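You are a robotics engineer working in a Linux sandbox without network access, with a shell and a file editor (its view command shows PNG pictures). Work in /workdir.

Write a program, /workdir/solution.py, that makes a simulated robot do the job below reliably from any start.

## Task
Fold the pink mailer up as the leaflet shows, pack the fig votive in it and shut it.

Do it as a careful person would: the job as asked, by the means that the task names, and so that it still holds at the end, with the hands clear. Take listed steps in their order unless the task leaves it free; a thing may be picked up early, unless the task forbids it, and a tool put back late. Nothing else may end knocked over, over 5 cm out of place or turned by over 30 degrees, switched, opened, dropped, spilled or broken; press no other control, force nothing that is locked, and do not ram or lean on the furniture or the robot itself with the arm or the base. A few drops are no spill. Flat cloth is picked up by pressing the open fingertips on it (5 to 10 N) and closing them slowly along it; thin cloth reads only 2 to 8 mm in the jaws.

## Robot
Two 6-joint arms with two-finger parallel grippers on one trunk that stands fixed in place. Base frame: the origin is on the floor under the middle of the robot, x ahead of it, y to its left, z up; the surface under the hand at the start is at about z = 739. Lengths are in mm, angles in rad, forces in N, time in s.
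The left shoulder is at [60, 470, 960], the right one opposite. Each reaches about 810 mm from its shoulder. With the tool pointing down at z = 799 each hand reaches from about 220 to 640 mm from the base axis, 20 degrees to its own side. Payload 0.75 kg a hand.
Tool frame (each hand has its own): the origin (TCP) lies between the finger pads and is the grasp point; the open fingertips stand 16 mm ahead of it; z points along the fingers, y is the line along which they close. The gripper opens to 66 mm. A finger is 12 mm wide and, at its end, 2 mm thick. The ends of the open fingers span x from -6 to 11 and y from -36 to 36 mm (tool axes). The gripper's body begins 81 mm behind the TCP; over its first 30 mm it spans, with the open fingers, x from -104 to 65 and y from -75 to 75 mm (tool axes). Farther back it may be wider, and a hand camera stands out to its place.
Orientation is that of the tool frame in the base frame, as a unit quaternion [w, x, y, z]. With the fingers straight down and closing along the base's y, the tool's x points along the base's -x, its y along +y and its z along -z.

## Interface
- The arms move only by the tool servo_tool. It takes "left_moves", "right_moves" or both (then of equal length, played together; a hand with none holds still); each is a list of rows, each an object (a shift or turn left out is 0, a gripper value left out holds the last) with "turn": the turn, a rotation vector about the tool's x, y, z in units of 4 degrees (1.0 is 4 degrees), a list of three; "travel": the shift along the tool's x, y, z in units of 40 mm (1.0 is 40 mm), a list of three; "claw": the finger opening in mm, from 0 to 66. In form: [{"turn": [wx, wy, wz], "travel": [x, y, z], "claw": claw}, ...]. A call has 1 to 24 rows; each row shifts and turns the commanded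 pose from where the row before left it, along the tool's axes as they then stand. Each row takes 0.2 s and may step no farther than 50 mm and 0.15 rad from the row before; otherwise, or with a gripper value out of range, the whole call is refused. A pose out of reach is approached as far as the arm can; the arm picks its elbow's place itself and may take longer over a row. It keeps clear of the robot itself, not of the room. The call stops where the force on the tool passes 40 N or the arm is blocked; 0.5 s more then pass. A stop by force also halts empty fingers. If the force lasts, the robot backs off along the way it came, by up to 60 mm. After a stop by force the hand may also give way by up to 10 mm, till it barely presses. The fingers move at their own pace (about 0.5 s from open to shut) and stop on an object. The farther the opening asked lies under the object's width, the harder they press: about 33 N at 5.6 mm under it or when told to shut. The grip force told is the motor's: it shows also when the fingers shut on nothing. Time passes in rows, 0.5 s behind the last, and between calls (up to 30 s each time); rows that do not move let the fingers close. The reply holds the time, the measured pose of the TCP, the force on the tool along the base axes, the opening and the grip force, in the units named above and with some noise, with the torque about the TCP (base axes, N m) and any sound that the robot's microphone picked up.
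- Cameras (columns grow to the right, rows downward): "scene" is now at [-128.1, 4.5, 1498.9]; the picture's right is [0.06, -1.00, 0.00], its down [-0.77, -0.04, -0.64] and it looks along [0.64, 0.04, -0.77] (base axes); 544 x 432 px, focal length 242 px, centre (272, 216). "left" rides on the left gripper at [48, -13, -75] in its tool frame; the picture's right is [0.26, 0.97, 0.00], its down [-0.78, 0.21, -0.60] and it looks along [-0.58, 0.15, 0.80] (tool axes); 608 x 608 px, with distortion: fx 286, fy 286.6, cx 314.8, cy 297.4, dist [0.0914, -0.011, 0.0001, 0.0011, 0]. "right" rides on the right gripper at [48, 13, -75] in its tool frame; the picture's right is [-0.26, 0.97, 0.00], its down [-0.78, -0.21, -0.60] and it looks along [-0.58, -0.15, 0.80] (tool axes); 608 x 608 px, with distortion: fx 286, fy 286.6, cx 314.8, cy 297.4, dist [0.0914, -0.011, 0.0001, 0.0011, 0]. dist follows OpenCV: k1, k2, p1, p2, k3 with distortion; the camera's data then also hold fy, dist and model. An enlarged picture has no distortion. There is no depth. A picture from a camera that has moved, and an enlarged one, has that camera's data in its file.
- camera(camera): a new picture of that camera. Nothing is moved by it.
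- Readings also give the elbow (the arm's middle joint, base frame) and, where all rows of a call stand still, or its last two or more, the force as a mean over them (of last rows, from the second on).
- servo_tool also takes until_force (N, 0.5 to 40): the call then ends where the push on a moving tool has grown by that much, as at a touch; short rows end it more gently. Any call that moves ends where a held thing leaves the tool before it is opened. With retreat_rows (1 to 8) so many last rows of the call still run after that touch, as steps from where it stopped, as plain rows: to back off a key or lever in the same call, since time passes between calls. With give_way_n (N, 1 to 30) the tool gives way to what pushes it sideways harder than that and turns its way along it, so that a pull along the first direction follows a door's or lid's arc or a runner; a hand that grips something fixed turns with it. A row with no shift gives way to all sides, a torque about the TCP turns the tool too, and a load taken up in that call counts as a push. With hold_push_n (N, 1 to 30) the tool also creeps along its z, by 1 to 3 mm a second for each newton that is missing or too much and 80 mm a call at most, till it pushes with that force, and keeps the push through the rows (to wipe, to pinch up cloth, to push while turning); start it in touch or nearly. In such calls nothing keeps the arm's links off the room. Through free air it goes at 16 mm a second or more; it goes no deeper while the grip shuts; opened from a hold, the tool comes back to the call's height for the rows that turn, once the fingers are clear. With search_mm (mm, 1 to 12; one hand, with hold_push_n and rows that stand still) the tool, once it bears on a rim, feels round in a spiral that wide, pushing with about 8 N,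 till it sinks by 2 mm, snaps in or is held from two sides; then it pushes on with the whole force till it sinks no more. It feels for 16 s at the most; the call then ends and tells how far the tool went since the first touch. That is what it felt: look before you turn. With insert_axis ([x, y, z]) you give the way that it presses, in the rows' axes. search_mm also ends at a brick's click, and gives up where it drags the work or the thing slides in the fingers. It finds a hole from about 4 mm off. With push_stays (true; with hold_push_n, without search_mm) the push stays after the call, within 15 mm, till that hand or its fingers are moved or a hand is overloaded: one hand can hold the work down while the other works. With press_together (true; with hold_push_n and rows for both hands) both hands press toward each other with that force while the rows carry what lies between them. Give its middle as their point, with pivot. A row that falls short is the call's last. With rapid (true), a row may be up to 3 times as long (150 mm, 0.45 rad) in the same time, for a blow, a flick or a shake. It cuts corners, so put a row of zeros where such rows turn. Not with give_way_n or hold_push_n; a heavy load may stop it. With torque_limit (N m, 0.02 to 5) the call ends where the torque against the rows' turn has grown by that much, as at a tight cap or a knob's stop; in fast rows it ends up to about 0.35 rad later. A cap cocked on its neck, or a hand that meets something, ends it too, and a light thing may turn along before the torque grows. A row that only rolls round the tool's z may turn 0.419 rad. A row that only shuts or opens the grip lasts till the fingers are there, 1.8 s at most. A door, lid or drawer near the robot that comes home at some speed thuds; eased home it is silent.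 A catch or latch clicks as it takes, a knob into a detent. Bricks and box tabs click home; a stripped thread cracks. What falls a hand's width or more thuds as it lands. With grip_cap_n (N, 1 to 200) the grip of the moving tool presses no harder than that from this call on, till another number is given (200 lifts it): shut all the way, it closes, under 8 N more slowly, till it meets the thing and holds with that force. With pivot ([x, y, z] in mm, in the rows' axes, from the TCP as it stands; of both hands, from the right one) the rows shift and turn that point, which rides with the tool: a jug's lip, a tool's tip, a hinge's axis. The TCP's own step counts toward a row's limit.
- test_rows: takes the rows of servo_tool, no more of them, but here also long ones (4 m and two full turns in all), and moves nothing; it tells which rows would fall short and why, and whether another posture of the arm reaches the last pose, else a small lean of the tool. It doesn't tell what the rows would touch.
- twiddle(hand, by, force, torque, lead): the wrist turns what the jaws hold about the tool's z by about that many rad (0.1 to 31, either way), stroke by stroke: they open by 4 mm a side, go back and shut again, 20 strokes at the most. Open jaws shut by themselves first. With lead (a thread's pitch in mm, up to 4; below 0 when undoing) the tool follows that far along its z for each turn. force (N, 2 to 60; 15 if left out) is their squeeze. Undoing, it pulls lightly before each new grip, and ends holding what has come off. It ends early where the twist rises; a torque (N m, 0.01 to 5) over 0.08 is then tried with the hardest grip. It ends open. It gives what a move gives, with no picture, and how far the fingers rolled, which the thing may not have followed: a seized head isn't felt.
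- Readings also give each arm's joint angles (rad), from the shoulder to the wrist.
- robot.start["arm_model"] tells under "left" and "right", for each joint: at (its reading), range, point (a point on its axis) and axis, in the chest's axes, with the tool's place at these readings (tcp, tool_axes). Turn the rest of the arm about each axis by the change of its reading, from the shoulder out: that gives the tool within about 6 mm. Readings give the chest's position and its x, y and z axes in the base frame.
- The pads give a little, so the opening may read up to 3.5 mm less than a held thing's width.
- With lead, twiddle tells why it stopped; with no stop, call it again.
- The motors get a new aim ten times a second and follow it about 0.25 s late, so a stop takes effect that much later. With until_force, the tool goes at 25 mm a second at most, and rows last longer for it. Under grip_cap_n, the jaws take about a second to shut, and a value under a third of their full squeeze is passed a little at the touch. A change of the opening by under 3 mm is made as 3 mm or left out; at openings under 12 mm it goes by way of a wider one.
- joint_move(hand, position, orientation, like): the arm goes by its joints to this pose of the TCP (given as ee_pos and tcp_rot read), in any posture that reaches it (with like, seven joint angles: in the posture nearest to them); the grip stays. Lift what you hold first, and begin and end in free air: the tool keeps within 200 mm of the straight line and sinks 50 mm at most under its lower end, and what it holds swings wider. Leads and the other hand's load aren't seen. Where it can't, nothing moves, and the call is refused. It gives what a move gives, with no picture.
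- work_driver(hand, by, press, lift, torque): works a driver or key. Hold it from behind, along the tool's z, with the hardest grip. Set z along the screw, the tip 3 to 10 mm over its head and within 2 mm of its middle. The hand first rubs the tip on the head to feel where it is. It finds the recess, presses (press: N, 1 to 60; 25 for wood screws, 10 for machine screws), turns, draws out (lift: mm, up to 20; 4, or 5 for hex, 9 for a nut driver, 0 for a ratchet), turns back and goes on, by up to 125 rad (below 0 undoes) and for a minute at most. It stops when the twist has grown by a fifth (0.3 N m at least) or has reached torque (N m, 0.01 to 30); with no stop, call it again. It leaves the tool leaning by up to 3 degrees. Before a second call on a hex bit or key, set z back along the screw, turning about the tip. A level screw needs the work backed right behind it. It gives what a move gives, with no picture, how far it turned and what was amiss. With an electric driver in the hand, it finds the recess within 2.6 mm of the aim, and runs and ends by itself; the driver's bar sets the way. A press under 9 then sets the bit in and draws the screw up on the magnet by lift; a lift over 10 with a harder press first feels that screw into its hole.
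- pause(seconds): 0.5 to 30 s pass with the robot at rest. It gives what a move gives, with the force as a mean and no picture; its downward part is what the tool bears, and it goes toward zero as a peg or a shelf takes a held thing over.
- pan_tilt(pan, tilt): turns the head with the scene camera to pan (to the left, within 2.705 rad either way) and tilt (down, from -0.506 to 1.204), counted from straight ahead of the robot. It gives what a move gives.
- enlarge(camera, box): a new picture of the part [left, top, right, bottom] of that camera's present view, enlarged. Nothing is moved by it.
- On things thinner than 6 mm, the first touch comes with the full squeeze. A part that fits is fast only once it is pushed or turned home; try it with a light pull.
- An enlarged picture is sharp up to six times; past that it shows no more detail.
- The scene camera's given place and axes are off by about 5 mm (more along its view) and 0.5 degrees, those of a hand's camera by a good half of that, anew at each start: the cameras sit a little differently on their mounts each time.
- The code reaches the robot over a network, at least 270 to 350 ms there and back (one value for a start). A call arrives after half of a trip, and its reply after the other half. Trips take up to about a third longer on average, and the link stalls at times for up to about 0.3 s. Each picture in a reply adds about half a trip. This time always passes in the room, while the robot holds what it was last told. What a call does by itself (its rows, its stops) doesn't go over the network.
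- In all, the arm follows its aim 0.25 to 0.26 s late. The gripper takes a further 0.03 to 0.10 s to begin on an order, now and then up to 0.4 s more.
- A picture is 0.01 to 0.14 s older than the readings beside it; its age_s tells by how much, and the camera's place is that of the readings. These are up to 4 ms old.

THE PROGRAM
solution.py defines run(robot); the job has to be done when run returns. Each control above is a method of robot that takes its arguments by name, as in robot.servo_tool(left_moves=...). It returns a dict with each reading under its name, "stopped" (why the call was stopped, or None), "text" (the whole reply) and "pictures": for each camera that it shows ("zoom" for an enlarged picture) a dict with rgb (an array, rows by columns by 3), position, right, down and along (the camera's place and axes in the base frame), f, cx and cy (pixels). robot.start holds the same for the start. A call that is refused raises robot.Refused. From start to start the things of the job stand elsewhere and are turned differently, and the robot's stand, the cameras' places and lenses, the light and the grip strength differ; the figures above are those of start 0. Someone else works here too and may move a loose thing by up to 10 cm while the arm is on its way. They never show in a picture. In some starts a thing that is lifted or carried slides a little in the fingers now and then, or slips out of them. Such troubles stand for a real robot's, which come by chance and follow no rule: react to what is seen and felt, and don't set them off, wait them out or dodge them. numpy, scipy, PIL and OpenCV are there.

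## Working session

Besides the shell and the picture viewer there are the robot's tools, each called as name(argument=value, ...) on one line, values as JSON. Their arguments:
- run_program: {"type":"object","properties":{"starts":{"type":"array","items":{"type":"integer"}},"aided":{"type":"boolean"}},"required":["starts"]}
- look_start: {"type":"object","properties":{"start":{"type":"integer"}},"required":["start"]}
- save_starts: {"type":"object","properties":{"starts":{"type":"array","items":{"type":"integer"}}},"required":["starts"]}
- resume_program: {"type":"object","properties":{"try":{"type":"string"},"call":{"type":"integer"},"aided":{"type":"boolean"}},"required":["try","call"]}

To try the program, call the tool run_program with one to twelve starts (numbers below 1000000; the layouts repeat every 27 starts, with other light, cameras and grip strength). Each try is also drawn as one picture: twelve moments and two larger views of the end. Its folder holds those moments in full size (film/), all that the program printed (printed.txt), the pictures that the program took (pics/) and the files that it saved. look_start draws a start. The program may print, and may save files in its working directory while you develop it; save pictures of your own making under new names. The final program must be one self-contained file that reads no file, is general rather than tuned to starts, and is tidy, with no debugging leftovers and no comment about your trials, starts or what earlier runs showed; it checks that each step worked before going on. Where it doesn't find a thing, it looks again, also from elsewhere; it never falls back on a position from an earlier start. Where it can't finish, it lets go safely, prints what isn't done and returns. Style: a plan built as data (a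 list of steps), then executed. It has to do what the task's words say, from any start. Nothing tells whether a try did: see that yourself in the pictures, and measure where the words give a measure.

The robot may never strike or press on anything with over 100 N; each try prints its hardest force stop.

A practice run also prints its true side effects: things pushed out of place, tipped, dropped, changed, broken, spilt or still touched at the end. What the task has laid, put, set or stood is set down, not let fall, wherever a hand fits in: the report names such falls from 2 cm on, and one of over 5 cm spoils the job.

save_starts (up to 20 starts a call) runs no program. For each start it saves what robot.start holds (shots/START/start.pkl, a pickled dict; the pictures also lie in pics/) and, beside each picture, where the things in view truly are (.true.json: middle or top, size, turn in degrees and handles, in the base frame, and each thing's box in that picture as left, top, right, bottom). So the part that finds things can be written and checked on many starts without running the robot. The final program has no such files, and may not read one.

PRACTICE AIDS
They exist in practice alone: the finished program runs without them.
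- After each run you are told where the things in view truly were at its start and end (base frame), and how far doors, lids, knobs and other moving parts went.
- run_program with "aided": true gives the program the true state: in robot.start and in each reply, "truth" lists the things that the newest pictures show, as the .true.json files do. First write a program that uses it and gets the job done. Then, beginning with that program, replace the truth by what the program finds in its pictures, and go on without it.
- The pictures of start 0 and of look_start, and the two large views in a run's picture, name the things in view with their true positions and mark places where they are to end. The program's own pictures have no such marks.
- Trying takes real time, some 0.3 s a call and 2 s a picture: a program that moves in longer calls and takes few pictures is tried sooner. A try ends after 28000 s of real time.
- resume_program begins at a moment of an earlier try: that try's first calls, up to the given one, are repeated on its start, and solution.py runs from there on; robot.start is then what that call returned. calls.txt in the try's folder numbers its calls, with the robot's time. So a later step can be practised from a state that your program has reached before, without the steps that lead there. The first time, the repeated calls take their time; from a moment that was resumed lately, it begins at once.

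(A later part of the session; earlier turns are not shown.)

```bash
cd /workdir; cat src/a_geometry.py src/b_arm.py
```

```text
"""Folds the pink mailer, packs the fig votive in it and shuts it.

The mailer's frame has its origin under the middle of its floor, u to the right, v toward the lid and z up.
Moves for one side are written for the right side and mirrored for the left.
Lengths are in mm, forces in N, couples in N m, and angles in degrees except for the arms' joints.
"""
import re
from collections import namedtuple

import cv2
import numpy as np
from scipy.ndimage import gaussian_filter, map_coordinates
from scipy.optimize import least_squares
from scipy.spatial.transform import Rotation


class Failed(Exception):
    """A step could not be done."""


# ---------------------------------------------------------------- geometry

U, V, Z = np.eye(3)
NONE = np.zeros(3)
SIGN = {'left': -1, 'right': 1}
OTHER = {'left': 'right', 'right': 'left'}
inv, norm = np.linalg.inv, np.linalg.norm


def sin(degrees):
    return np.sin(np.radians(degrees))


def cos(degrees):
    return np.cos(np.radians(degrees))


def unit(vector):
    return np.asarray(vector, float) / norm(vector)


def pose(position=NONE, axes=np.eye(3)):
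    T = np.eye(4)
    T[:3, :3], T[:3, 3] = axes, position
    return T


def spun(vector):
    """The rotation matrix of a rotation vector (rad)."""
    return cv2.Rodrigues(np.array(vector, float))[0]


def spin_of(axes):
    """The rotation vector (rad) of a rotation matrix."""
    return Rotation.from_matrix(axes).as_rotvec()


def turn(axis, degrees, point=NONE):
    """The motion that turns about an axis through a point."""
    R = spun(unit(axis) * np.radians(degrees))
    return pose(point - R @ point, R)


def moved(T, points):
    return np.asarray(points, float) @ T[:3, :3].T + T[:3, 3]


def between(A, B, part):
    return pose(A[:3, 3] + (B[:3, 3] - A[:3, 3]) * part, A[:3, :3] @ spun(spin_of(A[:3, :3].T @ B[:3, :3]) * part))


def apart(A, B):
    """The distance (mm) and the angle (rad) between two poses."""
    return norm(A[:3, 3] - B[:3, 3]), norm(spin_of(A[:3, :3].T @ B[:3, :3]))


def hand_at(position, along, camera, point=NONE):
    """The pose with the fingers pointing `along`, the camera on the side `camera`, and `point` of the tip at `position`."""
    z = unit(along)
    y = unit(np.cross(z, camera))
    R = np.column_stack([np.cross(y, z), y, z])
    return pose(position - R @ point, R)


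def span(first, last, step):
    """Evenly spaced values from first to last, both included, no farther apart than step."""
    return np.linspace(first, last, int(np.ceil(abs(last - first) / step)) + 1)


# ---------------------------------------------------------------- the mailer

CARD = 3.0
WALL_V, WALL_RISE, LID_V, TUCK_V = 56.5, 58.2, 115.7, 225.4
EAR_U, WING_U, OUTER_U, TOP_U, INNER_U, END_U = 84.9, 77.1, 88.3, 147.4, 154.1, 212.0
Panel = namedtuple('Panel', 'parent point axis outline')


def die_cut():
    """The panels of the flat blank, parents first: the crease that joins each to its parent, and its outline."""
    def whole(half):
        return half + [(-u, v) for u, v in half[::-1]]

    def panel(parent, u, v, axis, outline):
        points = np.array([(*corner, CARD / 2) for corner in outline])
        counterclockwise = np.cross(points, np.roll(points, -1, axis=0))[:, 2].sum() > 0
        return Panel(parent, np.array([u, v, CARD / 2]), axis, points if counterclockwise else points[::-1])

    rim = WALL_V + WALL_RISE
    ear = [(EAR_U, 59.5), (133.5, 59.5), (137, 63), (137, 98), (112, 112.5), (EAR_U, 114)]
    wing = [(WING_U, 118), (90, 119), (103, 128), (127, 163), (127, 201), (WING_U, 218)]
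    panels = {
        'floor': panel(None, 0, 0, U, whole([(OUTER_U, -WALL_V), (OUTER_U, WALL_V)])),
        'front wall': panel('floor', 0, -WALL_V, -U, whole([(EAR_U, -rim), (EAR_U, -WALL_V)])),
        'back wall': panel('floor', 0, WALL_V, U, whole([(EAR_U, WALL_V), (EAR_U, LID_V)])),
        'lid': panel('back wall', 0, LID_V, U, whole([(WING_U, LID_V), (WING_U, TUCK_V)])),
        'tuck flap': panel('lid', 0, TUCK_V, U, whole([(73, TUCK_V), (73, 258), (70, 268), (62, 276), (52, 278)])),
    }
    for side, s in SIGN.items():
        for name, parent, u, outline in [
                ('front ear', 'front wall', EAR_U, [(u, -v) for u, v in ear]),
                ('back ear', 'back wall', EAR_U, ear),
                ('lid wing', 'lid', WING_U, wing),
                ('outer wall', 'floor', OUTER_U, [(OUTER_U, -58), (TOP_U, -58), (TOP_U, 58), (OUTER_U, 58)]),
                ('wall top', f'{side} outer wall', TOP_U, [(TOP_U, -54), (INNER_U, -54), (INNER_U, 54), (TOP_U, 54)]),
                ('inner wall', f'{side} wall top', INNER_U, [(INNER_U, -54), (END_U, -51), (END_U, 51), (INNER_U, 54)])]:
            panels[f'{side} {name}'] = panel(parent, s * u, 0, -s * V, [(s * a, b) for a, b in outline])
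    return panels


PANELS = die_cut()


def folded(angles):
    """Where each panel is, as a motion from its place in the flat blank."""
    places = {}
    for name, panel in PANELS.items():
        places[name] = places.get(panel.parent, np.eye(4)) @ turn(panel.axis, angles.get(name, 0), panel.point)
    return places


# ---------------------------------------------------------------- the arms

JOINTS = [0, 1, 3, 4, 5, 6]
STIFFNESS = np.array([43, 265, 227, 78, 37, 10.4])      # N m/rad
TIP = pose([3.7, 0, 16])                                # between the fingertips, in the tool's frame
STIR = np.array([1, 1, 1, 2, 2, 3]) * 1e-3              # the least step that is asked of a joint
# The robot keeps these balls round the hand (middle and radius) away from the trunk's upper front edge (x, z).
HULL = np.array([[0, 35, 10, 66], [0, -35, 10, 66], [6, 39, -41, 83], [6, -39, -41, 83], [9, -34, -93, 103]])
TRUNK_EDGE = np.array([121, 801])
# Where the tip is to be, the opening, and the force (at a point in the tip's frame) and couple that it is to exert.
Aim = namedtuple('Aim', 'pose claw force point couple', defaults=(None, NONE, NONE, NONE))


def tool_pose(reply, hand):
    w, x, y, z = reply[f'{hand}_tcp_rot']
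    return pose(reply[f'{hand}_ee_pos'], Rotation.from_quat([x, y, z, w]).as_matrix())


class Linkage:
    """The kinematics of one arm, from the robot's own arm model."""

    def __init__(self, start, hand):
        model = start['arm_model'][hand]
        chest = pose(start['chest position'], spun(spin_of(np.transpose(start['chest axes']))))
        self.at, self.range = np.array(model['at'])[JOINTS], np.array(model['range'])[JOINTS]
        self.axes = np.array([unit(chest[:3, :3] @ axis) for axis in np.array(model['axis'])[JOINTS]])
        self.points = moved(chest, np.array(model['point'])[JOINTS])
        self.tool = chest @ pose(model['tcp'], spun(spin_of(np.transpose(model['tool_axes']))))

    def chain(self, q):
        """The tool's pose, and each joint's axis and a point on it."""
        R, shift, axes, points = np.eye(3), NONE, [], []
        for angle, axis, point in zip(q - self.at, self.axes, self.points):
            axes.append(R @ axis)
            points.append(R @ point + shift)
            R = R @ spun(axis * angle)
            shift = points[-1] - R @ point
        return pose(shift, R) @ self.tool, np.array(axes), np.array(points)

    def forward(self, q):
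        return self.chain(q)[0]

    def inverse(self, T, q):
        """The joint angles near q that reach T, and what is left of the error."""
        for _ in range(40):
            tool, axes, points = self.chain(q)
            error = np.r_[T[:3, 3] - tool[:3, 3], 200 * spin_of(T[:3, :3] @ tool[:3, :3].T)]
            if norm(error) < 0.02:
                break
            J = np.hstack([np.cross(axes, tool[:3, 3] - points), 200 * axes]).T
            step = np.linalg.solve(J.T @ J + 25 * np.eye(6), J.T @ error)
            q = np.clip(q + step * min(1, 0.4 / abs(step).max()), *self.range.T)
        return q, norm(error)

    def weight(self, q):
        """The torque of gravity on each joint, from rough masses of the links."""
        tool, axes, points = self.chain(q)
        middles = np.vstack([(points[1:5] + points[2:6]) / 2, moved(tool, [-20, 0, -100])])
        loads = np.outer([0.8, 0.8, 0.4, 0.12, 0.6], -0.00981 * Z)
        return np.array([np.cross(middles - points[j], loads)[max(j - 1, 0):].sum(0) @ axes[j] for j in range(6)])


class Arm:
    """One arm: where its tip truly is, and the command that brings its soft, rubbing joints to an aim."""

    def __init__(self, start, hand):
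        self.hand, self.links = hand, Linkage(start, hand)
        self.offsets, self.stand = np.zeros(6), np.eye(4)
        self.read(start)
        self.command = tool_pose(start, hand)
        self.wanted, self.asked = self.q.copy(), self.q.copy()
        self.heading, self.trim = np.zeros(6), np.zeros(6)
        self.first_weight = self.links.weight(self.q)
        # Each joint rests off its command by a constant, a share of its load and a lag behind its last motion.
        self.lag = np.array([[0, 0, 2.5], [0, 3, 21], [0, 0, 8], [0, 0, 3.5], [0, 0, 4], [0, 0, 4]]) * 1e-3
        doubt = np.array([[3, 0, 1], [8, 1, 3], [8, 1, 3], [5, 0, 1.5], [5, 3, 1.5], [5, 0, 1.5]]) * 1e-3
        self.lag_doubt = np.array([np.diag(row ** 2) for row in doubt])
        self.aim = Aim(self.tip(), self.gap)

    def read(self, reply):
        """Takes the readings; the tool's pose is finer than the joint angles, so it refines them."""
        q = np.array(reply[f'{self.hand}_joint angles'])[JOINTS]
        tool, axes, points = self.links.chain(q)
        told = tool_pose(reply, self.hand)
        J = np.hstack([np.cross(axes, tool[:3, 3] - points) / 0.2, axes / 0.0012]).T
        error = np.r_[(told - tool)[:3, 3] / 0.2, spin_of(told[:3, :3] @ tool[:3, :3].T) / 0.0012]
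        self.q = q + np.linalg.solve(J.T @ J + np.eye(6) / 0.001 ** 2, J.T @ error)
        self.force = np.array(reply[f'{self.hand}_wrist_force'])
        self.gap, self.grip = reply[f'{self.hand}_finger_gap'], reply[f'{self.hand}_grasp_force']

    def tip(self, q=None):
        return self.stand @ self.links.forward((self.q if q is None else q) + self.offsets) @ TIP

    def joints_for(self, T, near):
        q, error = self.links.inverse(inv(self.stand) @ T @ inv(TIP), near + self.offsets)
        return q - self.offsets if error < 1.5 else None

    def route(self, poses):
        """The best posture for following the poses: its margin to what hinders the arm, and its first joint angles."""
        balls = np.array([moved(inv(self.stand) @ T @ inv(TIP), HULL[:, :3] * [1, -SIGN[self.hand], 1]) for T in poses])
        trunk = (np.hypot(*np.maximum(balls[..., ::2] - TRUNK_EDGE, 0).T).T - HULL[:, 3]).min()
        best = -np.inf, None
        for pitch, roll in [(1.2, 0), (1.2, -2), (1.2, 2), (-0.9, 0), (-0.9, -2), (-0.9, 2)]:
            qs = [np.array([0.8, 0.4, 1.4, 0, pitch, roll])]
            for T in poses:
                qs.append(self.joints_for(T, qs[-1]))
                if qs[-1] is None:
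                    break
            else:
                qs = np.array(qs[1:])
                room = np.minimum(qs - self.links.range[:, 0], self.links.range[:, 1] - qs) * [1, 2.5, 1, 1, 1, 1]
                margin = min(room.min(), abs(qs[:, 4]).min(), trunk / 50, 0.55)
                margin -= 0.02 * (abs(np.diff(qs, axis=0)).sum() + norm(qs[0] - self.q)) + 0.1 * max(abs(qs[:, 3]).max() - 1.6, 0)
                best = max(best, (margin, qs[0]), key=lambda entry: entry[0])
        return best

    def lag_terms(self, q, heading):
        return np.column_stack([np.ones(6), self.links.weight(q) - self.first_weight, -heading])

    def lead(self, q, heading):
        return q - (self.lag_terms(q, heading) * self.lag).sum(1)

    def learn(self, before):
        """Refines the lag of the joints that have just moved in free air."""
        terms = self.lag_terms(self.q, self.heading)
        self.lag_doubt[:, 0, 0] += 0.0007 ** 2
        for j in np.flatnonzero(((self.q - before) * self.heading > 0.002) & (abs(self.q - self.wanted) < 0.03)):
            doubt, h = self.lag_doubt[j], terms[j]
            gain = doubt @ h / (h @ doubt @ h + 0.003 ** 2)
            self.lag[j] += gain * (self.q[j] - self.asked[j] - h @ self.lag[j])
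            self.lag_doubt[j] = doubt - np.outer(gain, h @ doubt)

    def give(self, q, aim):
        """How far the joints give under the aim's load."""
        tool, axes, points = self.links.chain(q + self.offsets)
        levers = np.cross(axes, moved(tool @ TIP, aim.point) - points) / 1000
        return (levers @ aim.force + axes @ aim.couple) / STIFFNESS

    def order(self, aim, q=None):
        """The command (pose and opening) for an aim."""
        q = self.joints_for(aim.pose, self.wanted) if q is None else q
        if q is None:
            raise Failed(f'the {self.hand} hand cannot reach its work')
        stirs = abs(q - self.wanted) > STIR
        self.heading[stirs], self.wanted[stirs] = np.sign(q - self.wanted)[stirs], q[stirs]
        self.asked[stirs] = self.lead(q, self.heading)[stirs]
        self.aim = aim
        return self.links.forward(self.asked + self.give(q, aim) + self.trim), aim.claw

    def nudge(self):
        """Changes the command so as to make up for what the joints have fallen short."""
        short = self.wanted - self.q
        off = abs(short) > 1.5 * STIR
        onward = off & (np.sign(short) == self.heading)
        self.asked[onward] += 1.1 * short[onward]
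        self.asked[off & ~onward] = self.lead(self.wanted, np.sign(short))[off & ~onward]
        self.heading[off] = np.sign(short[off])
        return self.order(self.aim, self.wanted.copy())

    def row(self, goal, claw):
        distance, angle = apart(self.command, goal)
        goal = between(self.command, goal, min(1, 49 / max(distance, 1e-9), 0.147 / max(angle, 1e-9)))
        step, self.command = inv(self.command) @ goal, goal
        return {'travel': (step[:3, 3] / 40).tolist(), 'turn': (np.degrees(spin_of(step[:3, :3])) / 4).tolist(),
                'claw': float(claw)}


class Rig:
    """Both arms, moved together."""

    def __init__(self, robot):
        self.robot = robot
        self.arms = {hand: Arm(robot.start, hand) for hand in SIGN}
        self.clicks = 0

    def take(self, reply):
        for arm in self.arms.values():
            arm.read(reply)
        self.clicks += str(reply.get('heard')).count('click')
        return reply

    def wait(self, seconds):
        for part in np.diff(span(0, seconds, 30)):
            self.take(self.robot.pause(seconds=float(part)))

    def send(self, orders, **options):
        """Plays a list of commands for each hand. A card that shifts in the jaws stops a call, but not the move."""
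        stops = 0
        while any(orders.values()):
            rows = {f'{hand}_moves': [self.arms[hand].row(*order) for order in orders[hand][:24]] for hand in orders}
            reply = self.take(self.robot.servo_tool(**rows, **options))
            done = 24
            short = [float(mm) + 100 * float(rad) for mm, rad in re.findall(r'by ([\d.]+) mm and ([\d.]+) rad', reply['text'])]
            if reply['stopped'] or 'out of reach' in reply['text'] and max(short, default=np.inf) > 8:
                stops += 1
                for hand in orders:
                    self.arms[hand].command = tool_pose(reply, hand)
                if stops > 4 or 'left the tool' not in (reply['stopped'] or ''):
                    raise Failed(reply['stopped'] or 'a hand fell short of its aim')
                done = int(re.search(r'row (\d+)', reply['stopped'])[1]) - 1
            orders = {hand: rest[done:] for hand, rest in orders.items()}

    def move(self, ways, step=20, bend=6, rest=1, **options):
        """Takes each hand through its aims, in rows of at most `step` mm and `bend` degrees."""
        orders = {hand: [] for hand in ways}
        for aims in zip(*ways.values()):
            legs, rows = [], 1
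            for hand, new in zip(ways, aims):
                old = self.arms[hand].aim
                distance, angle = apart(old.pose, new.pose)
                rows = max(rows, distance / step, np.degrees(angle) / bend, norm(new.force - old.force) / 3)
                legs.append((hand, old, new._replace(claw=old.claw) if new.claw is None else new))
            for part in span(0, 1, 1 / rows)[1:]:
                for hand, old, new in legs:
                    rest_of_aim = [a + (b - a) * part for a, b in zip(old[1:], new[1:])]
                    orders[hand].append(self.arms[hand].order(Aim(between(old.pose, new.pose, part), *rest_of_aim)))
        self.send({hand: rows + rows[-1:] * rest for hand, rows in orders.items()}, **options)

    def glide(self, hand, aims, within=None, **pace):
        """Moves a hand in free air; with `within`, it is then brought that near its aim."""
        arm = self.arms[hand]
        before, arm.trim = arm.q.copy(), np.zeros(6)
        self.move({hand: aims}, **pace)
        arm.learn(before)
        for _ in range(3 if within else 0):
            if not within < apart(arm.aim.pose, arm.tip())[0] < 12:
                break
            before = arm.q.copy()
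            self.send({hand: [arm.nudge()] * 2})
            arm.learn(before)

    def swing(self, hand, aim, then=()):
        """Takes a hand by its joints to an aim, in a posture from which it can go on through the aims `then`."""
        arm = self.arms[hand]
        q = arm.route([aim.pose] + [later.pose for later in then])[1]
        if q is None:
            raise Failed(f'the {hand} hand cannot reach its work')
        before, arm.trim = arm.q.copy(), np.zeros(6)
        if aim.claw is not None and abs(aim.claw - arm.aim.claw) > 1:
            self.send({hand: [(arm.command, aim.claw)]})
        arm.command, _ = arm.order(aim._replace(claw=arm.aim.claw) if aim.claw is None else aim, q)
        x, y, z, w = Rotation.from_matrix(arm.command[:3, :3]).as_quat().tolist()
        reply = self.take(self.robot.joint_move(hand=hand, position=arm.command[:3, 3].tolist(), orientation=[w, x, y, z],
                                                like=np.insert(q, 2, 0).tolist()))
        if reply['stopped']:
            arm.command = tool_pose(reply, hand)
            raise Failed(reply['stopped'])
        arm.learn(before)

    def bear(self, hand, aims, gain=0.7, most=14, **pace):
        """Moves a hand against a springy load, and after each aim leans into what it has fallen short, by `most` N at most."""
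        arm = self.arms[hand]
        for aim in aims:
            self.move({hand: [aim]}, **pace)
            arm.trim = arm.trim + gain * (arm.wanted - arm.q)
            arm.trim *= min(1, most * 0.55 / max(norm(arm.trim * STIFFNESS * [1, 0.5, 1, 1, 1, 1]), 1e-9))
```

```bash
cd /workdir; cat src/d_job.py src/e_steps.py
```

```text
# ---------------------------------------------------------------- the job

PARKED = hand_at([340, -290, 1000], [0.1, 0.1, -1], [-0.5, -0.8, 0])


class Hand:
    """One hand, told in a frame of the work and as if for its right side."""

    def __init__(self, rig, name, frame, side=None):
        self.rig, self.name, self.arm = rig, name, rig.arms[name]
        self.side = SIGN[side or name]
        self.frame = frame @ np.diag([self.side, 1, 1, 1])
        self.mirror = np.diag([1, self.side, 1, 1])

    def placed(self, aims):
        R = self.frame[:3, :3]
        return [Aim(self.frame @ aim.pose @ self.mirror, aim.claw, R @ aim.force, self.mirror[:3, :3] @ aim.point,
                    self.side * R @ aim.couple) for aim in aims]

    def tip(self):
        return inv(self.frame) @ self.arm.tip() @ self.mirror

    def aimed(self):
        return inv(self.frame) @ self.arm.aim.pose @ self.mirror

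    def move(self, *aims, **pace):
        self.rig.move({self.name: self.placed(aims)}, **pace)

    def glide(self, *aims, **pace):
        self.rig.glide(self.name, self.placed(aims), **pace)

    def bear(self, *aims, **pace):
        self.rig.bear(self.name, self.placed(aims), **pace)

    def swing(self, aim, *then):
        self.rig.swing(self.name, *self.placed([aim]), self.placed(then))

    def jaws(self, claw, rows=3, **options):
        self.rig.send({self.name: [self.arm.order(self.arm.aim._replace(claw=claw))] * rows}, **options)

    def easiest(self, choices, poses_of):
        """The choice whose poses the arm follows with the most margin."""
        return max(choices, key=lambda choice: self.arm.route([self.frame @ T @ self.mirror for T in poses_of(choice)])[0])

    def reach(self, T, claw, back=80, then=(), within=1.5):
        """Brings the hand to a pose, the last `back` mm along its fingers."""
        self.swing(Aim(backed(T, back), claw), Aim(T), *map(Aim, then))
        self.glide(Aim(backed(T, min(back, 25))))
        self.glide(Aim(T), step=12, within=within)

    def leave(self, back=80):
        self.glide(Aim(backed(self.aimed(), back)))


def backed(T, distance):
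    return T @ pose(-distance * Z)


def together(*ways, **pace):
    """Moves two hands at once; each way is a hand and its aims."""
    ways[0][0].rig.move({hand.name: hand.placed(aims) for hand, aims in ways}, **pace)


def crease_moment(degrees, length=170):
    """The moment (N m) that it takes to bend a fresh crease of this length so far."""
    return np.sign(degrees) * 0.12 * np.radians(min(1.4 * abs(degrees), 0.42 * abs(degrees) + 22)) * length / 170


class Job:
    """What is known of the work: the mailer's frame and the angles of its creases."""

    def __init__(self, robot):
        self.rig = Rig(robot)
        self.box, self.angles = None, dict.fromkeys(PANELS, 0.0)
        self.first_place = None

    def work_place(self):
        """Where the blank is folded: as near the robot's middle as the table's edge and the things beside it allow."""
        for y in range(48, 200, 2):
            u, v, _ = moved(inv(self.first_place), [365, y, 0])
            if u < 38 and v > -72:
                break
        return pose([365, y, self.box[2, 3]], spun(Z * np.radians(-97)))

    def hand(self, name, side=None):
        return Hand(self.rig, name, self.box, side)

    def place(self, panel, **changed):
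        return folded({**self.angles, **{name.replace('_', ' '): angle for name, angle in changed.items()}})[panel]

    def outlines(self):
        """Points along the edges of all panels as they stand."""
        edges = [(moved(T, a), moved(T, b)) for name, T in folded(self.angles).items()
                 for a, b in zip(PANELS[name].outline, np.roll(PANELS[name].outline, -1, axis=0))]
        return np.vstack([np.linspace(a, b, int(norm(b - a) / 15) + 2) for a, b in edges])

    def park(self, name):
        T = PARKED if name == 'right' else np.diag([1, -1, 1, 1]) @ PARKED @ np.diag([1, -1, 1, 1])
        self.rig.swing(name, Aim(T))

    def look(self, *panels):
        pass
# ---------------------------------------------------------------- front and back wall

FRONT_CREASE, BACK_CREASE, LID_CREASE = (PANELS[name].point for name in ('front wall', 'back wall', 'lid'))


def on_front_wall(u, height, angle=90, lean=0, camera=U):
    """The pose that pinches the front wall from above, leaning by `lean` to the right."""
    point = FRONT_CREASE + [u, 0, height]
    return turn(-U, angle - 90, FRONT_CREASE) @ turn(V, lean, point) @ hand_at(point, -Z, camera)


def lift_front_wall(job):
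    """One fingertip pins the floor at the crease while the other hooks the wall's edge and the hand rolls inward."""
    hand = job.hand('left')
    u = hand.easiest([40, 25, -25, -40], lambda u: [pose(-30 * V) @ on_front_wall(u, 0), on_front_wall(u, 0, 140)])

    def span_of(tilt, gap, height=3.5):
        pivot = np.array([u, 3 - WALL_V, height])
        return turn(-U, tilt, pivot) @ hand_at(pivot, -Z, U, [0, -gap / 2, 0])

    def pinning(tilt, gap, claw, press=16):
        return Aim(span_of(tilt, gap), claw, -press * Z, -gap / 2 * V)

    def stroke(gap):
        hand.move(*[pinning(tilt, gap, 0) for tilt in span(0, 48, 6)], bend=2.5)
        job.rig.wait(4)
        hand.move(pinning(36, gap, 0, 12), rest=0)
        hand.move(pinning(36, 66, 66, 7), step=3)
        hand.move(*[pinning(tilt, 66, 66, 7) for tilt in span(30, 0, 6)], bend=4)

    hand.reach(span_of(-2, 66, 10), 66, then=[span_of(50, 57)], within=1)
    hand.move(Aim(span_of(-2, 66, 4.5)), pinning(-2, 66, 66), step=3)
    hand.jaws(0, rows=4, grip_cap_n=10)
    hand.move(*[pinning(tilt, 60, 0) for tilt in (-1.6, -1.2, -0.5)], rest=0)
    stroke(57)
    hand.move(pinning(0, 66, 66), pinning(0, 52, 0), step=3, rest=3)
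    stroke(52)
    for gap in (44, 36, 28, 20, 12, 4):
        hand.move(pinning(2, gap, gap - 3 if gap > 5 else 0, 13), step=2, grip_cap_n=20 if gap > 30 else 200)
    hand.move(*[pinning(tilt, 4, 0, 5) for tilt in [*span(5, 42, 8), *span(34, 0, 8)]], bend=4)
    hand.move(pinning(0, 40, 40, 5), step=4)
    job.angles['front wall'] = 68
    hand.leave()
    job.look('front wall')


def set_front_wall(job, bend=143, seconds=50):
    """Holds the wall over-bent until it stays upright."""
    hand, start = job.hand('left'), job.angles['front wall']
    u = hand.easiest([40, 25, -25, -40], lambda u: [on_front_wall(u, 20, angle) for angle in (start, 90, bend)])

    def bent(angle):
        return Aim(on_front_wall(u, 20, angle), 0, -6 * Z, NONE, -U * crease_moment(angle) * min(1, (angle - start) / 40))

    hand.reach(on_front_wall(u, 20, start), 30, then=[bent(bend).pose])
    hand.jaws(0, grip_cap_n=200)
    hand.move(*[bent(angle) for angle in span(start, bend, 8)], bend=4)
    job.rig.wait(seconds)
    hand.move(*[Aim(on_front_wall(u, 20, angle)) for angle in span(bend - 10, 90, 10)], bend=5)
    hand.jaws(30)
    job.angles['front wall'] = 88
    hand.leave()
    job.look('front wall')


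def heeled(part):
    """The blank with its right side lifted, by this part of the full way."""
    return pose(4 * part * Z) @ turn(-V, 25 * part, -137 * U)


def heel_blank(job):
    """The left hand lifts the blank's right side by the front wall and turns its lid toward the right hand."""
    holder = job.hand('left', 'right')
    goal = pose([365, *job.box[1:3, 3]], spun(Z * np.radians(-106)))

    def way(grip):
        up = [heeled(part) @ grip for part in span(0, 1, 0.25)]
        return up + [between(np.eye(4), inv(job.box) @ goal, part) @ up[-1] for part in span(0.1, 1, 0.15)]

    grips = [on_front_wall(u, 18, 87, lean, -U) for u in (-22, 22) for lean in (-14, -7, 0)]
    job.grip = holder.easiest(grips, lambda grip: way(grip) + [inv(job.box) @ goal @ grip])
    holder.reach(job.grip, 30, then=way(job.grip))
    holder.jaws(0, grip_cap_n=200)
    holder.glide(*map(Aim, way(job.grip)), step=8, bend=3, within=2)
    job.box = goal
    say(job, 'heeled', snap=1)


def raise_back_wall(job, bend=144, lid_back=55, seconds=50):
    """The right hand takes the lid and carries it forward, which bends the back wall up and the lid back."""
    holder, hand = job.hand('left', 'right'), job.hand('right')
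    in_jaws = hand_at([47, 190, CARD / 2], [-cos(5), 0, -sin(5)], -V)

    def carrying(wall, lid, heel=0):
        floor = heeled(heel) @ turn(U, -2 * heel, FRONT_CREASE)
        T = floor @ job.place('lid', back_wall=wall, lid=lid) @ in_jaws
        hinge = moved(floor @ job.place('back wall', back_wall=wall), LID_CREASE)
        along, across = np.array([[0, cos(wall), sin(wall)], [0, -sin(wall), cos(wall)]]) @ floor[:3, :3].T
        sideways = (crease_moment(wall) - crease_moment(lid)) / 0.059
        force = sideways * across - np.interp(wall, [0, 20, 90, 140], [0, 3, 3, 1]) * along
        return Aim(T, 0, force, moved(inv(T), hinge), crease_moment(lid) * U)

    way = [(0, 0, 1), (15, 10, 0.95), (30, 10, 0.6), (45, 8, 0.25), (60, 5, 0), (75, 0, 0), (90, 0, 0)]
    way += [(wall, -lid_back * (wall - 90) / (bend - 90), 0) for wall in span(100, bend, 12)]
    aims = [carrying(*angles) for angles in way]
    hand.reach(aims[0].pose, 60, back=115, then=[aim.pose for aim in aims], within=3)
    say(job, 'there', snap=1)
    hand.jaws(0, grip_cap_n=200)
    say(job, 'taken')
    for aim, (wall, lid, heel) in zip(aims[1:], way[1:]):
        hold = heeled(heel) @ turn(U, np.interp(wall, [90, 125], [0, 16]), FRONT_CREASE) @ job.grip
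        together((hand, [aim]), (holder, [Aim(hold, 0, -0.7 * aim.force[1] * V - 3 * Z * (heel == 0))]), step=8, bend=4)
        say(job, f'wall {wall:.0f} lid {lid:.0f}')
    say(job, 'bent', snap=1)
    job.rig.wait(seconds)
    say(job, 'held')
    rest = [Aim(job.place('lid', back_wall=wall, lid=lid) @ in_jaws) for wall, lid in [(115, -0.8 * lid_back), (90, -0.55 * lid_back)]]
    together((hand, rest), (holder, [Aim(turn(U, out, FRONT_CREASE) @ job.grip) for out in (14, -5)]), step=8, bend=4)
    hand.jaws(50)
    say(job, 'free', snap=1)
    job.angles.update({'back wall': 88, 'lid': -0.55 * lid_back})
    hand.leave(110)
    holder.jaws(30)
    job.look('back wall', 'lid')


def square_up(job):
    """The left hand sets the blank where both hands reach all of it."""
    job.park('right')
    holder = job.hand('left', 'right')
    grip = holder.aimed()
    shift = inv(job.box) @ job.work_place()
    holder.jaws(0)
    holder.glide(*[Aim(pose(4 * Z) @ between(np.eye(4), shift, part) @ grip) for part in (0, 0.5, 1)], Aim(shift @ grip),
                 step=8, bend=3)
    holder.jaws(30)
    holder.leave()
    job.box = job.box @ shift
    job.look()
```

```bash
cd /workdir; cat src/f_sides.py src/g_votive.py
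```

```text
# ---------------------------------------------------------------- ears and side walls

# A fingertip's way from behind an ear until the ear is over-bent: its place, the hand's lean, nod, roll and opening.
EAR_WAYS = {
    'front': [(116, -84, 27, 25, 0, 0, 0), (125, -68, 28, 25, 0, 0, 0), (122, -46, 29, 25, 0, 0, 0),
              (109, -30, 29, 22, -3, 0, 0), (90, -22, 30, 18, -7, 0, 0), (73, -24, 30, 15, -10, 0, 0),
              (63, -30, 29, 15, -10, 0, 0), (55, -38, 29, 15, -10, 0, 0)],
    'back': [(119, 86, 26, 30, 0, 30, 50), (125, 65, 28, 30, 0, 30, 50), (120, 45, 30, 30, 0, 30, 50),
             (108, 31, 31, 21, 6, 30, 40), (94, 25, 32, 12, 12, 30, 24), (73, 26, 32, 5, 17, 30, 14),
             (61, 35, 31, 5, 20, 30, 14), (53, 46, 30, 5, 20, 30, 14)],
}


def fingertip(u, v, z, lean, nod, roll, gap):
    """One fingertip at a point; the hand leans to the right, nods toward the front, and is rolled."""
    point = np.array([u, v, z], float)
    return Aim(turn(U, nod, point) @ turn(V, lean, point) @ turn(Z, roll, point) @ hand_at(point, -Z, -U, [0, gap / 2, 0]), gap)


def hold_front(job, name, lean=25):
    """A hand pinches the front wall on its own side and bears down on it."""
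    holder = job.hand(name)
    job.grip = on_front_wall(45, 30, 88, lean, -U)
    holder.reach(on_front_wall(45, 30, job.angles['front wall'], lean, -U), 24, back=70)
    holder.jaws(0, grip_cap_n=200)
    holder.move(Aim(job.grip, 0, -6 * Z))
    job.angles['front wall'] = 88
    say(job, 'holds')


def beside(point, tilt, finger=0, nod=0):
    """The pose that closes across the side wall, tilted outward, with the point `finger` mm out from between the tips."""
    along = [-sin(tilt) * cos(nod), sin(nod), -cos(tilt) * cos(nod)]
    return hand_at(np.array(point, float), along, -V, [0, -finger, 0])


SIDE_CREASE = PANELS['right outer wall'].point
SIDE_GRIP = beside([EAR_U, 31, 29], 3, nod=22)


def hold_ear(job, name):
    """A hand pinches the back ear on its own side and presses it to the floor, which draws the back wall upright."""
    holder, start = job.hand(name), job.angles['back wall']

    def grip(wall):
        return turn(U, wall - 90, BACK_CREASE) @ SIDE_GRIP

    holder.reach(grip(start), 34, back=60, then=[grip(93)])
    holder.jaws(0, grip_cap_n=20)
    holder.move(*[Aim(grip(wall), 0, -3 * Z) for wall in span(start, 91, 5)], bend=3, rest=0)
    holder.move(Aim(grip(92), 0, -6 * Z), rest=3, grip_cap_n=200)
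    say(job, 'down')
    job.grip = turn(U, -4, BACK_CREASE) @ holder.tip()
    holder.move(Aim(job.grip, 0, -4 * Z, moved(inv(job.grip), BACK_CREASE + EAR_U * U)), bend=2)
    job.angles['back wall'] = 88
    say(job, 'holds')


def hold_side(job, name):
    """A hand pinches the locked side wall on its own side and bears down on it."""
    holder = job.hand(name)
    job.grip = SIDE_GRIP
    holder.reach(job.grip, 30, back=60)
    holder.jaws(0, grip_cap_n=200)
    holder.move(Aim(job.grip, 0, -6 * Z))
    say(job, 'holds')


def let_go(job, name):
    holder = job.hand(name)
    holder.move(Aim(holder.aimed(), 24), rest=2)
    holder.leave(70)
    job.park(name)
    job.look()


def fold_ear(job, side, wall, seconds=3):
    """A fingertip pushes the ear round until it lies nearly flat on its wall; it springs back to a right angle."""
    hand = job.hand(side)
    aims = [fingertip(*place) for place in EAR_WAYS[wall]]
    hand.reach(aims[0].pose, aims[0].claw, back=70, then=[aim.pose for aim in aims], within=3)
    hand.move(*aims[1:], step=8, bend=4)
    job.rig.wait(seconds)
    say(job, 'held')
    hand.move(*aims[-2:2:-1], step=6, bend=4)
    hand.leave(70)
    job.angles[f'{side} {wall} ear'] = 88
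    job.look(f'{side} {wall} ear')


def raise_outer_wall(job, side, v=-25):
    """The holder heels the blank so that a finger gets under the side flap, which the finger then lifts."""
    holder, hand = job.hand(OTHER[side]), job.hand(side)

    def lifting(angle):
        point = SIDE_CREASE + [104 * cos(angle) + 2 * sin(angle), v, 104 * sin(angle) + 4 * cos(angle)]
        return beside(point, np.interp(angle, [0, 90], [60, 25]), 33)

    arc = [lifting(angle) for angle in span(0, 96, 8)]
    holder.move(Aim(turn(V, 6, SIDE_CREASE) @ job.grip), step=4, bend=2)
    hand.reach(pose(36 * U + 2 * Z) @ arc[0], 66, back=50, then=arc)
    hand.glide(Aim(arc[0]), step=8)
    say(job, 'under')
    together((hand, [Aim(arc[2])]), (holder, [Aim(job.grip, 0, -6 * Z)]), step=4, bend=2)
    hand.move(*map(Aim, arc[3:]), step=10, bend=4)
    say(job, 'up')
    hand.move(*map(Aim, arc[-2:3:-1]), step=10, bend=4)
    hand.glide(Aim(pose(45 * U) @ arc[4]))
    job.angles[f'{side} outer wall'] = 46
    job.look(f'{side} outer wall')


# The inner fingertip's way that folds the inner wall over and down: its u and z, the hand's tilt, nod and opening.
INNER_WALL_WAY = [(178, 42, 45, 0, 30), (160, 68, 42, 0, 36), (135, 88, 38, 0, 44), (108, 99, 34, 0, 52),
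                  (86, 102, 30, 0, 60), (66, 96, 30, 0, 60), (51, 82, 30, 2, 60), (45, 63, 28, 5, 58),
                  (46, 45, 20, 8, 50), (51, 30, 12, 11, 42), (56, 17, 5, 13, 35), (61, 12, 0, 14, 29)]


def lock_inner_wall(job, side, v=-8):
    """One finger folds the inner wall over the ears while the other backs the outer wall; a squeeze clicks it home."""
    hand, clicks = job.hand(side), job.rig.clicks

    def squeezing(z, tilt=0, press=0):
        return Aim(beside([89.5, v, z], tilt, 4.5, 14), 0, -press * Z)

    aims = [Aim(beside([u, v, z], tilt, -gap / 2, nod), gap) for u, z, tilt, nod, gap in INNER_WALL_WAY]
    hand.reach(pose(20 * U) @ aims[0].pose, aims[0].claw, back=40, then=[aim.pose for aim in aims], within=3)
    hand.move(*aims, step=8, bend=4)
    say(job, 'over')
    for _ in range(4):
        hand.move(squeezing(12), step=3, rest=4, grip_cap_n=200)
        say(job, 'squeezed')
        if hand.arm.gap > 11:
            hand.move(squeezing(12, 10), squeezing(12), bend=2)
            say(job, 'rocked')
        hand.jaws(0, grip_cap_n=7)
        hand.move(squeezing(7, press=8), step=1.5, rest=2)
        say(job, 'slid')
        if job.rig.clicks > clicks:
            break
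        hand.move(Aim(beside([90.5, v, 14], 0, 10, 14), 20), step=3)
    else:
        raise Failed(f'the {side} inner wall did not click')
    hand.move(Aim(squeezing(10).pose, 26), step=3, rest=2)
    say(job, 'open')
    hand.leave(80)
    job.angles.update({f'{side} {panel}': 90 for panel in ('outer wall', 'wall top', 'inner wall')})
    job.look(f'{side} inner wall')
# ---------------------------------------------------------------- the votive

VOTIVE_RADIUS, VOTIVE_HEIGHT = 26, 35
# Balls (middle and radius) that cover the open right hand, in the tip's frame.
HAND_BALLS = np.array([(0, s * y, z, r) for s in (-1, 1) for y, z, r in
                       [(36, -5, 8), (41, -25, 14), (47, -50, 21), (55, -75, 26), (58, -106, 28), (20, -106, 28)]]
                      + [(54, 13, -102, 31), (-50, 0, -131, 32), (-92, 0, -131, 32), (0, 0, -140, 45), (0, 0, -190, 45)])


def on_votive(foot, bearing, lean):
    """The pose that takes a votive by its sides, with the hand leaning toward the bearing."""
    out = np.array([cos(bearing), sin(bearing), 0])
    return hand_at(foot + 25 * Z, -sin(lean) * out - cos(lean) * Z, out, [0, 0, -10])


def votive_grasp(job):
    """The bearing and lean with which the right hand reaches the votive, most upright and clear of what stands near."""
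    arm = job.rig.arms['right']
    toward = arm.links.points[1] - job.votive
    rim = np.array([(VOTIVE_RADIUS * cos(a), VOTIVE_RADIUS * sin(a), VOTIVE_HEIGHT) for a in range(0, 360, 15)])
    near = np.vstack([moved(job.box, job.outlines()), *[foot + rim for foot in job.other_votives]])

    def merit(grasp):
        T = on_votive(job.votive, *grasp)
        way = [backed(T, 90), backed(T, 45), T, pose(40 * Z) @ backed(T, 20)]
        gap = min((norm(moved(T, HAND_BALLS[:, :3])[:, None] - near, axis=2).T - HAND_BALLS[:, 3]).min() for T in way)
        return min(gap, 14) - 0.4 * grasp[1] + 100 * min(arm.route(way)[0], 0.16)

    bearing = np.degrees(np.arctan2(toward[1], toward[0]))
    return max([(bearing + swerve, lean) for swerve in (0, -15, 15, 30, 45) for lean in range(24, 56, 4)], key=merit)


def take_votive(job):
    hand = Hand(job.rig, 'right', np.eye(4))
    job.park('right')
    bearing, job.lean = votive_grasp(job)
    print(bearing, job.lean)
    T = on_votive(job.votive, bearing, job.lean)
    lifted = pose(40 * Z) @ backed(T, 20)
    hand.reach(T, 66, back=90, then=[lifted], within=1.5)
    say(job, 'there')
    hand.jaws(0, rows=6, grip_cap_n=25)
    print(hand.arm.gap, hand.arm.grip)
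    hand.glide(Aim(pose(15 * Z) @ T), Aim(lifted), step=10)
    print(hand.arm.gap, hand.arm.grip)


def put_votive(job):
    """Carries the votive round the lid and over the wall, and sets it on the floor of the box."""
    hand, start = job.hand('right'), job.hand('right').aimed()
    tip = max(job.lean - 36, 0)

    def way(choice):
        foot = np.array([choice[0], 10, CARD])
        T = on_votive(foot + VOTIVE_RADIUS * sin(tip) * Z, choice[1], job.lean)
        T = turn(T[:3, 1], -tip, foot) @ T
        above = pose(85 * Z - 18 * V) @ T
        u, v, z = start[:3, 3]
        corners = [(max(u, 215), v - 30, z + 25), (215, min(v, 120), 100), (170, -5, 105), above[:3, 3]]
        carried = [pose(corner, between(start, above, part)[:3, :3]) for corner, part in zip(corners, (0.1, 0.35, 0.7, 1))]
        return carried + [pose(35 * Z - 6 * V) @ T, T]

    poses = way(hand.easiest([(u, bearing) for u in (0, 12, 24) for bearing in (-90, -80, -70)], way))
    hand.glide(*map(Aim, poses[:-1]), step=14, bend=4, within=2)
    say(job, 'above')
    hand.glide(Aim(pose(6 * Z) @ poses[-1]), step=6, within=1.5)
    hand.move(Aim(poses[-1], None, -3 * Z), step=1.5, rest=2)
    say(job, 'down', snap=1)
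    hand.move(Aim(poses[-1], 66), rest=3)
    hand.glide(Aim(poses[-2]), Aim(poses[-3]), step=10)
    job.park('right')
    job.look()
```

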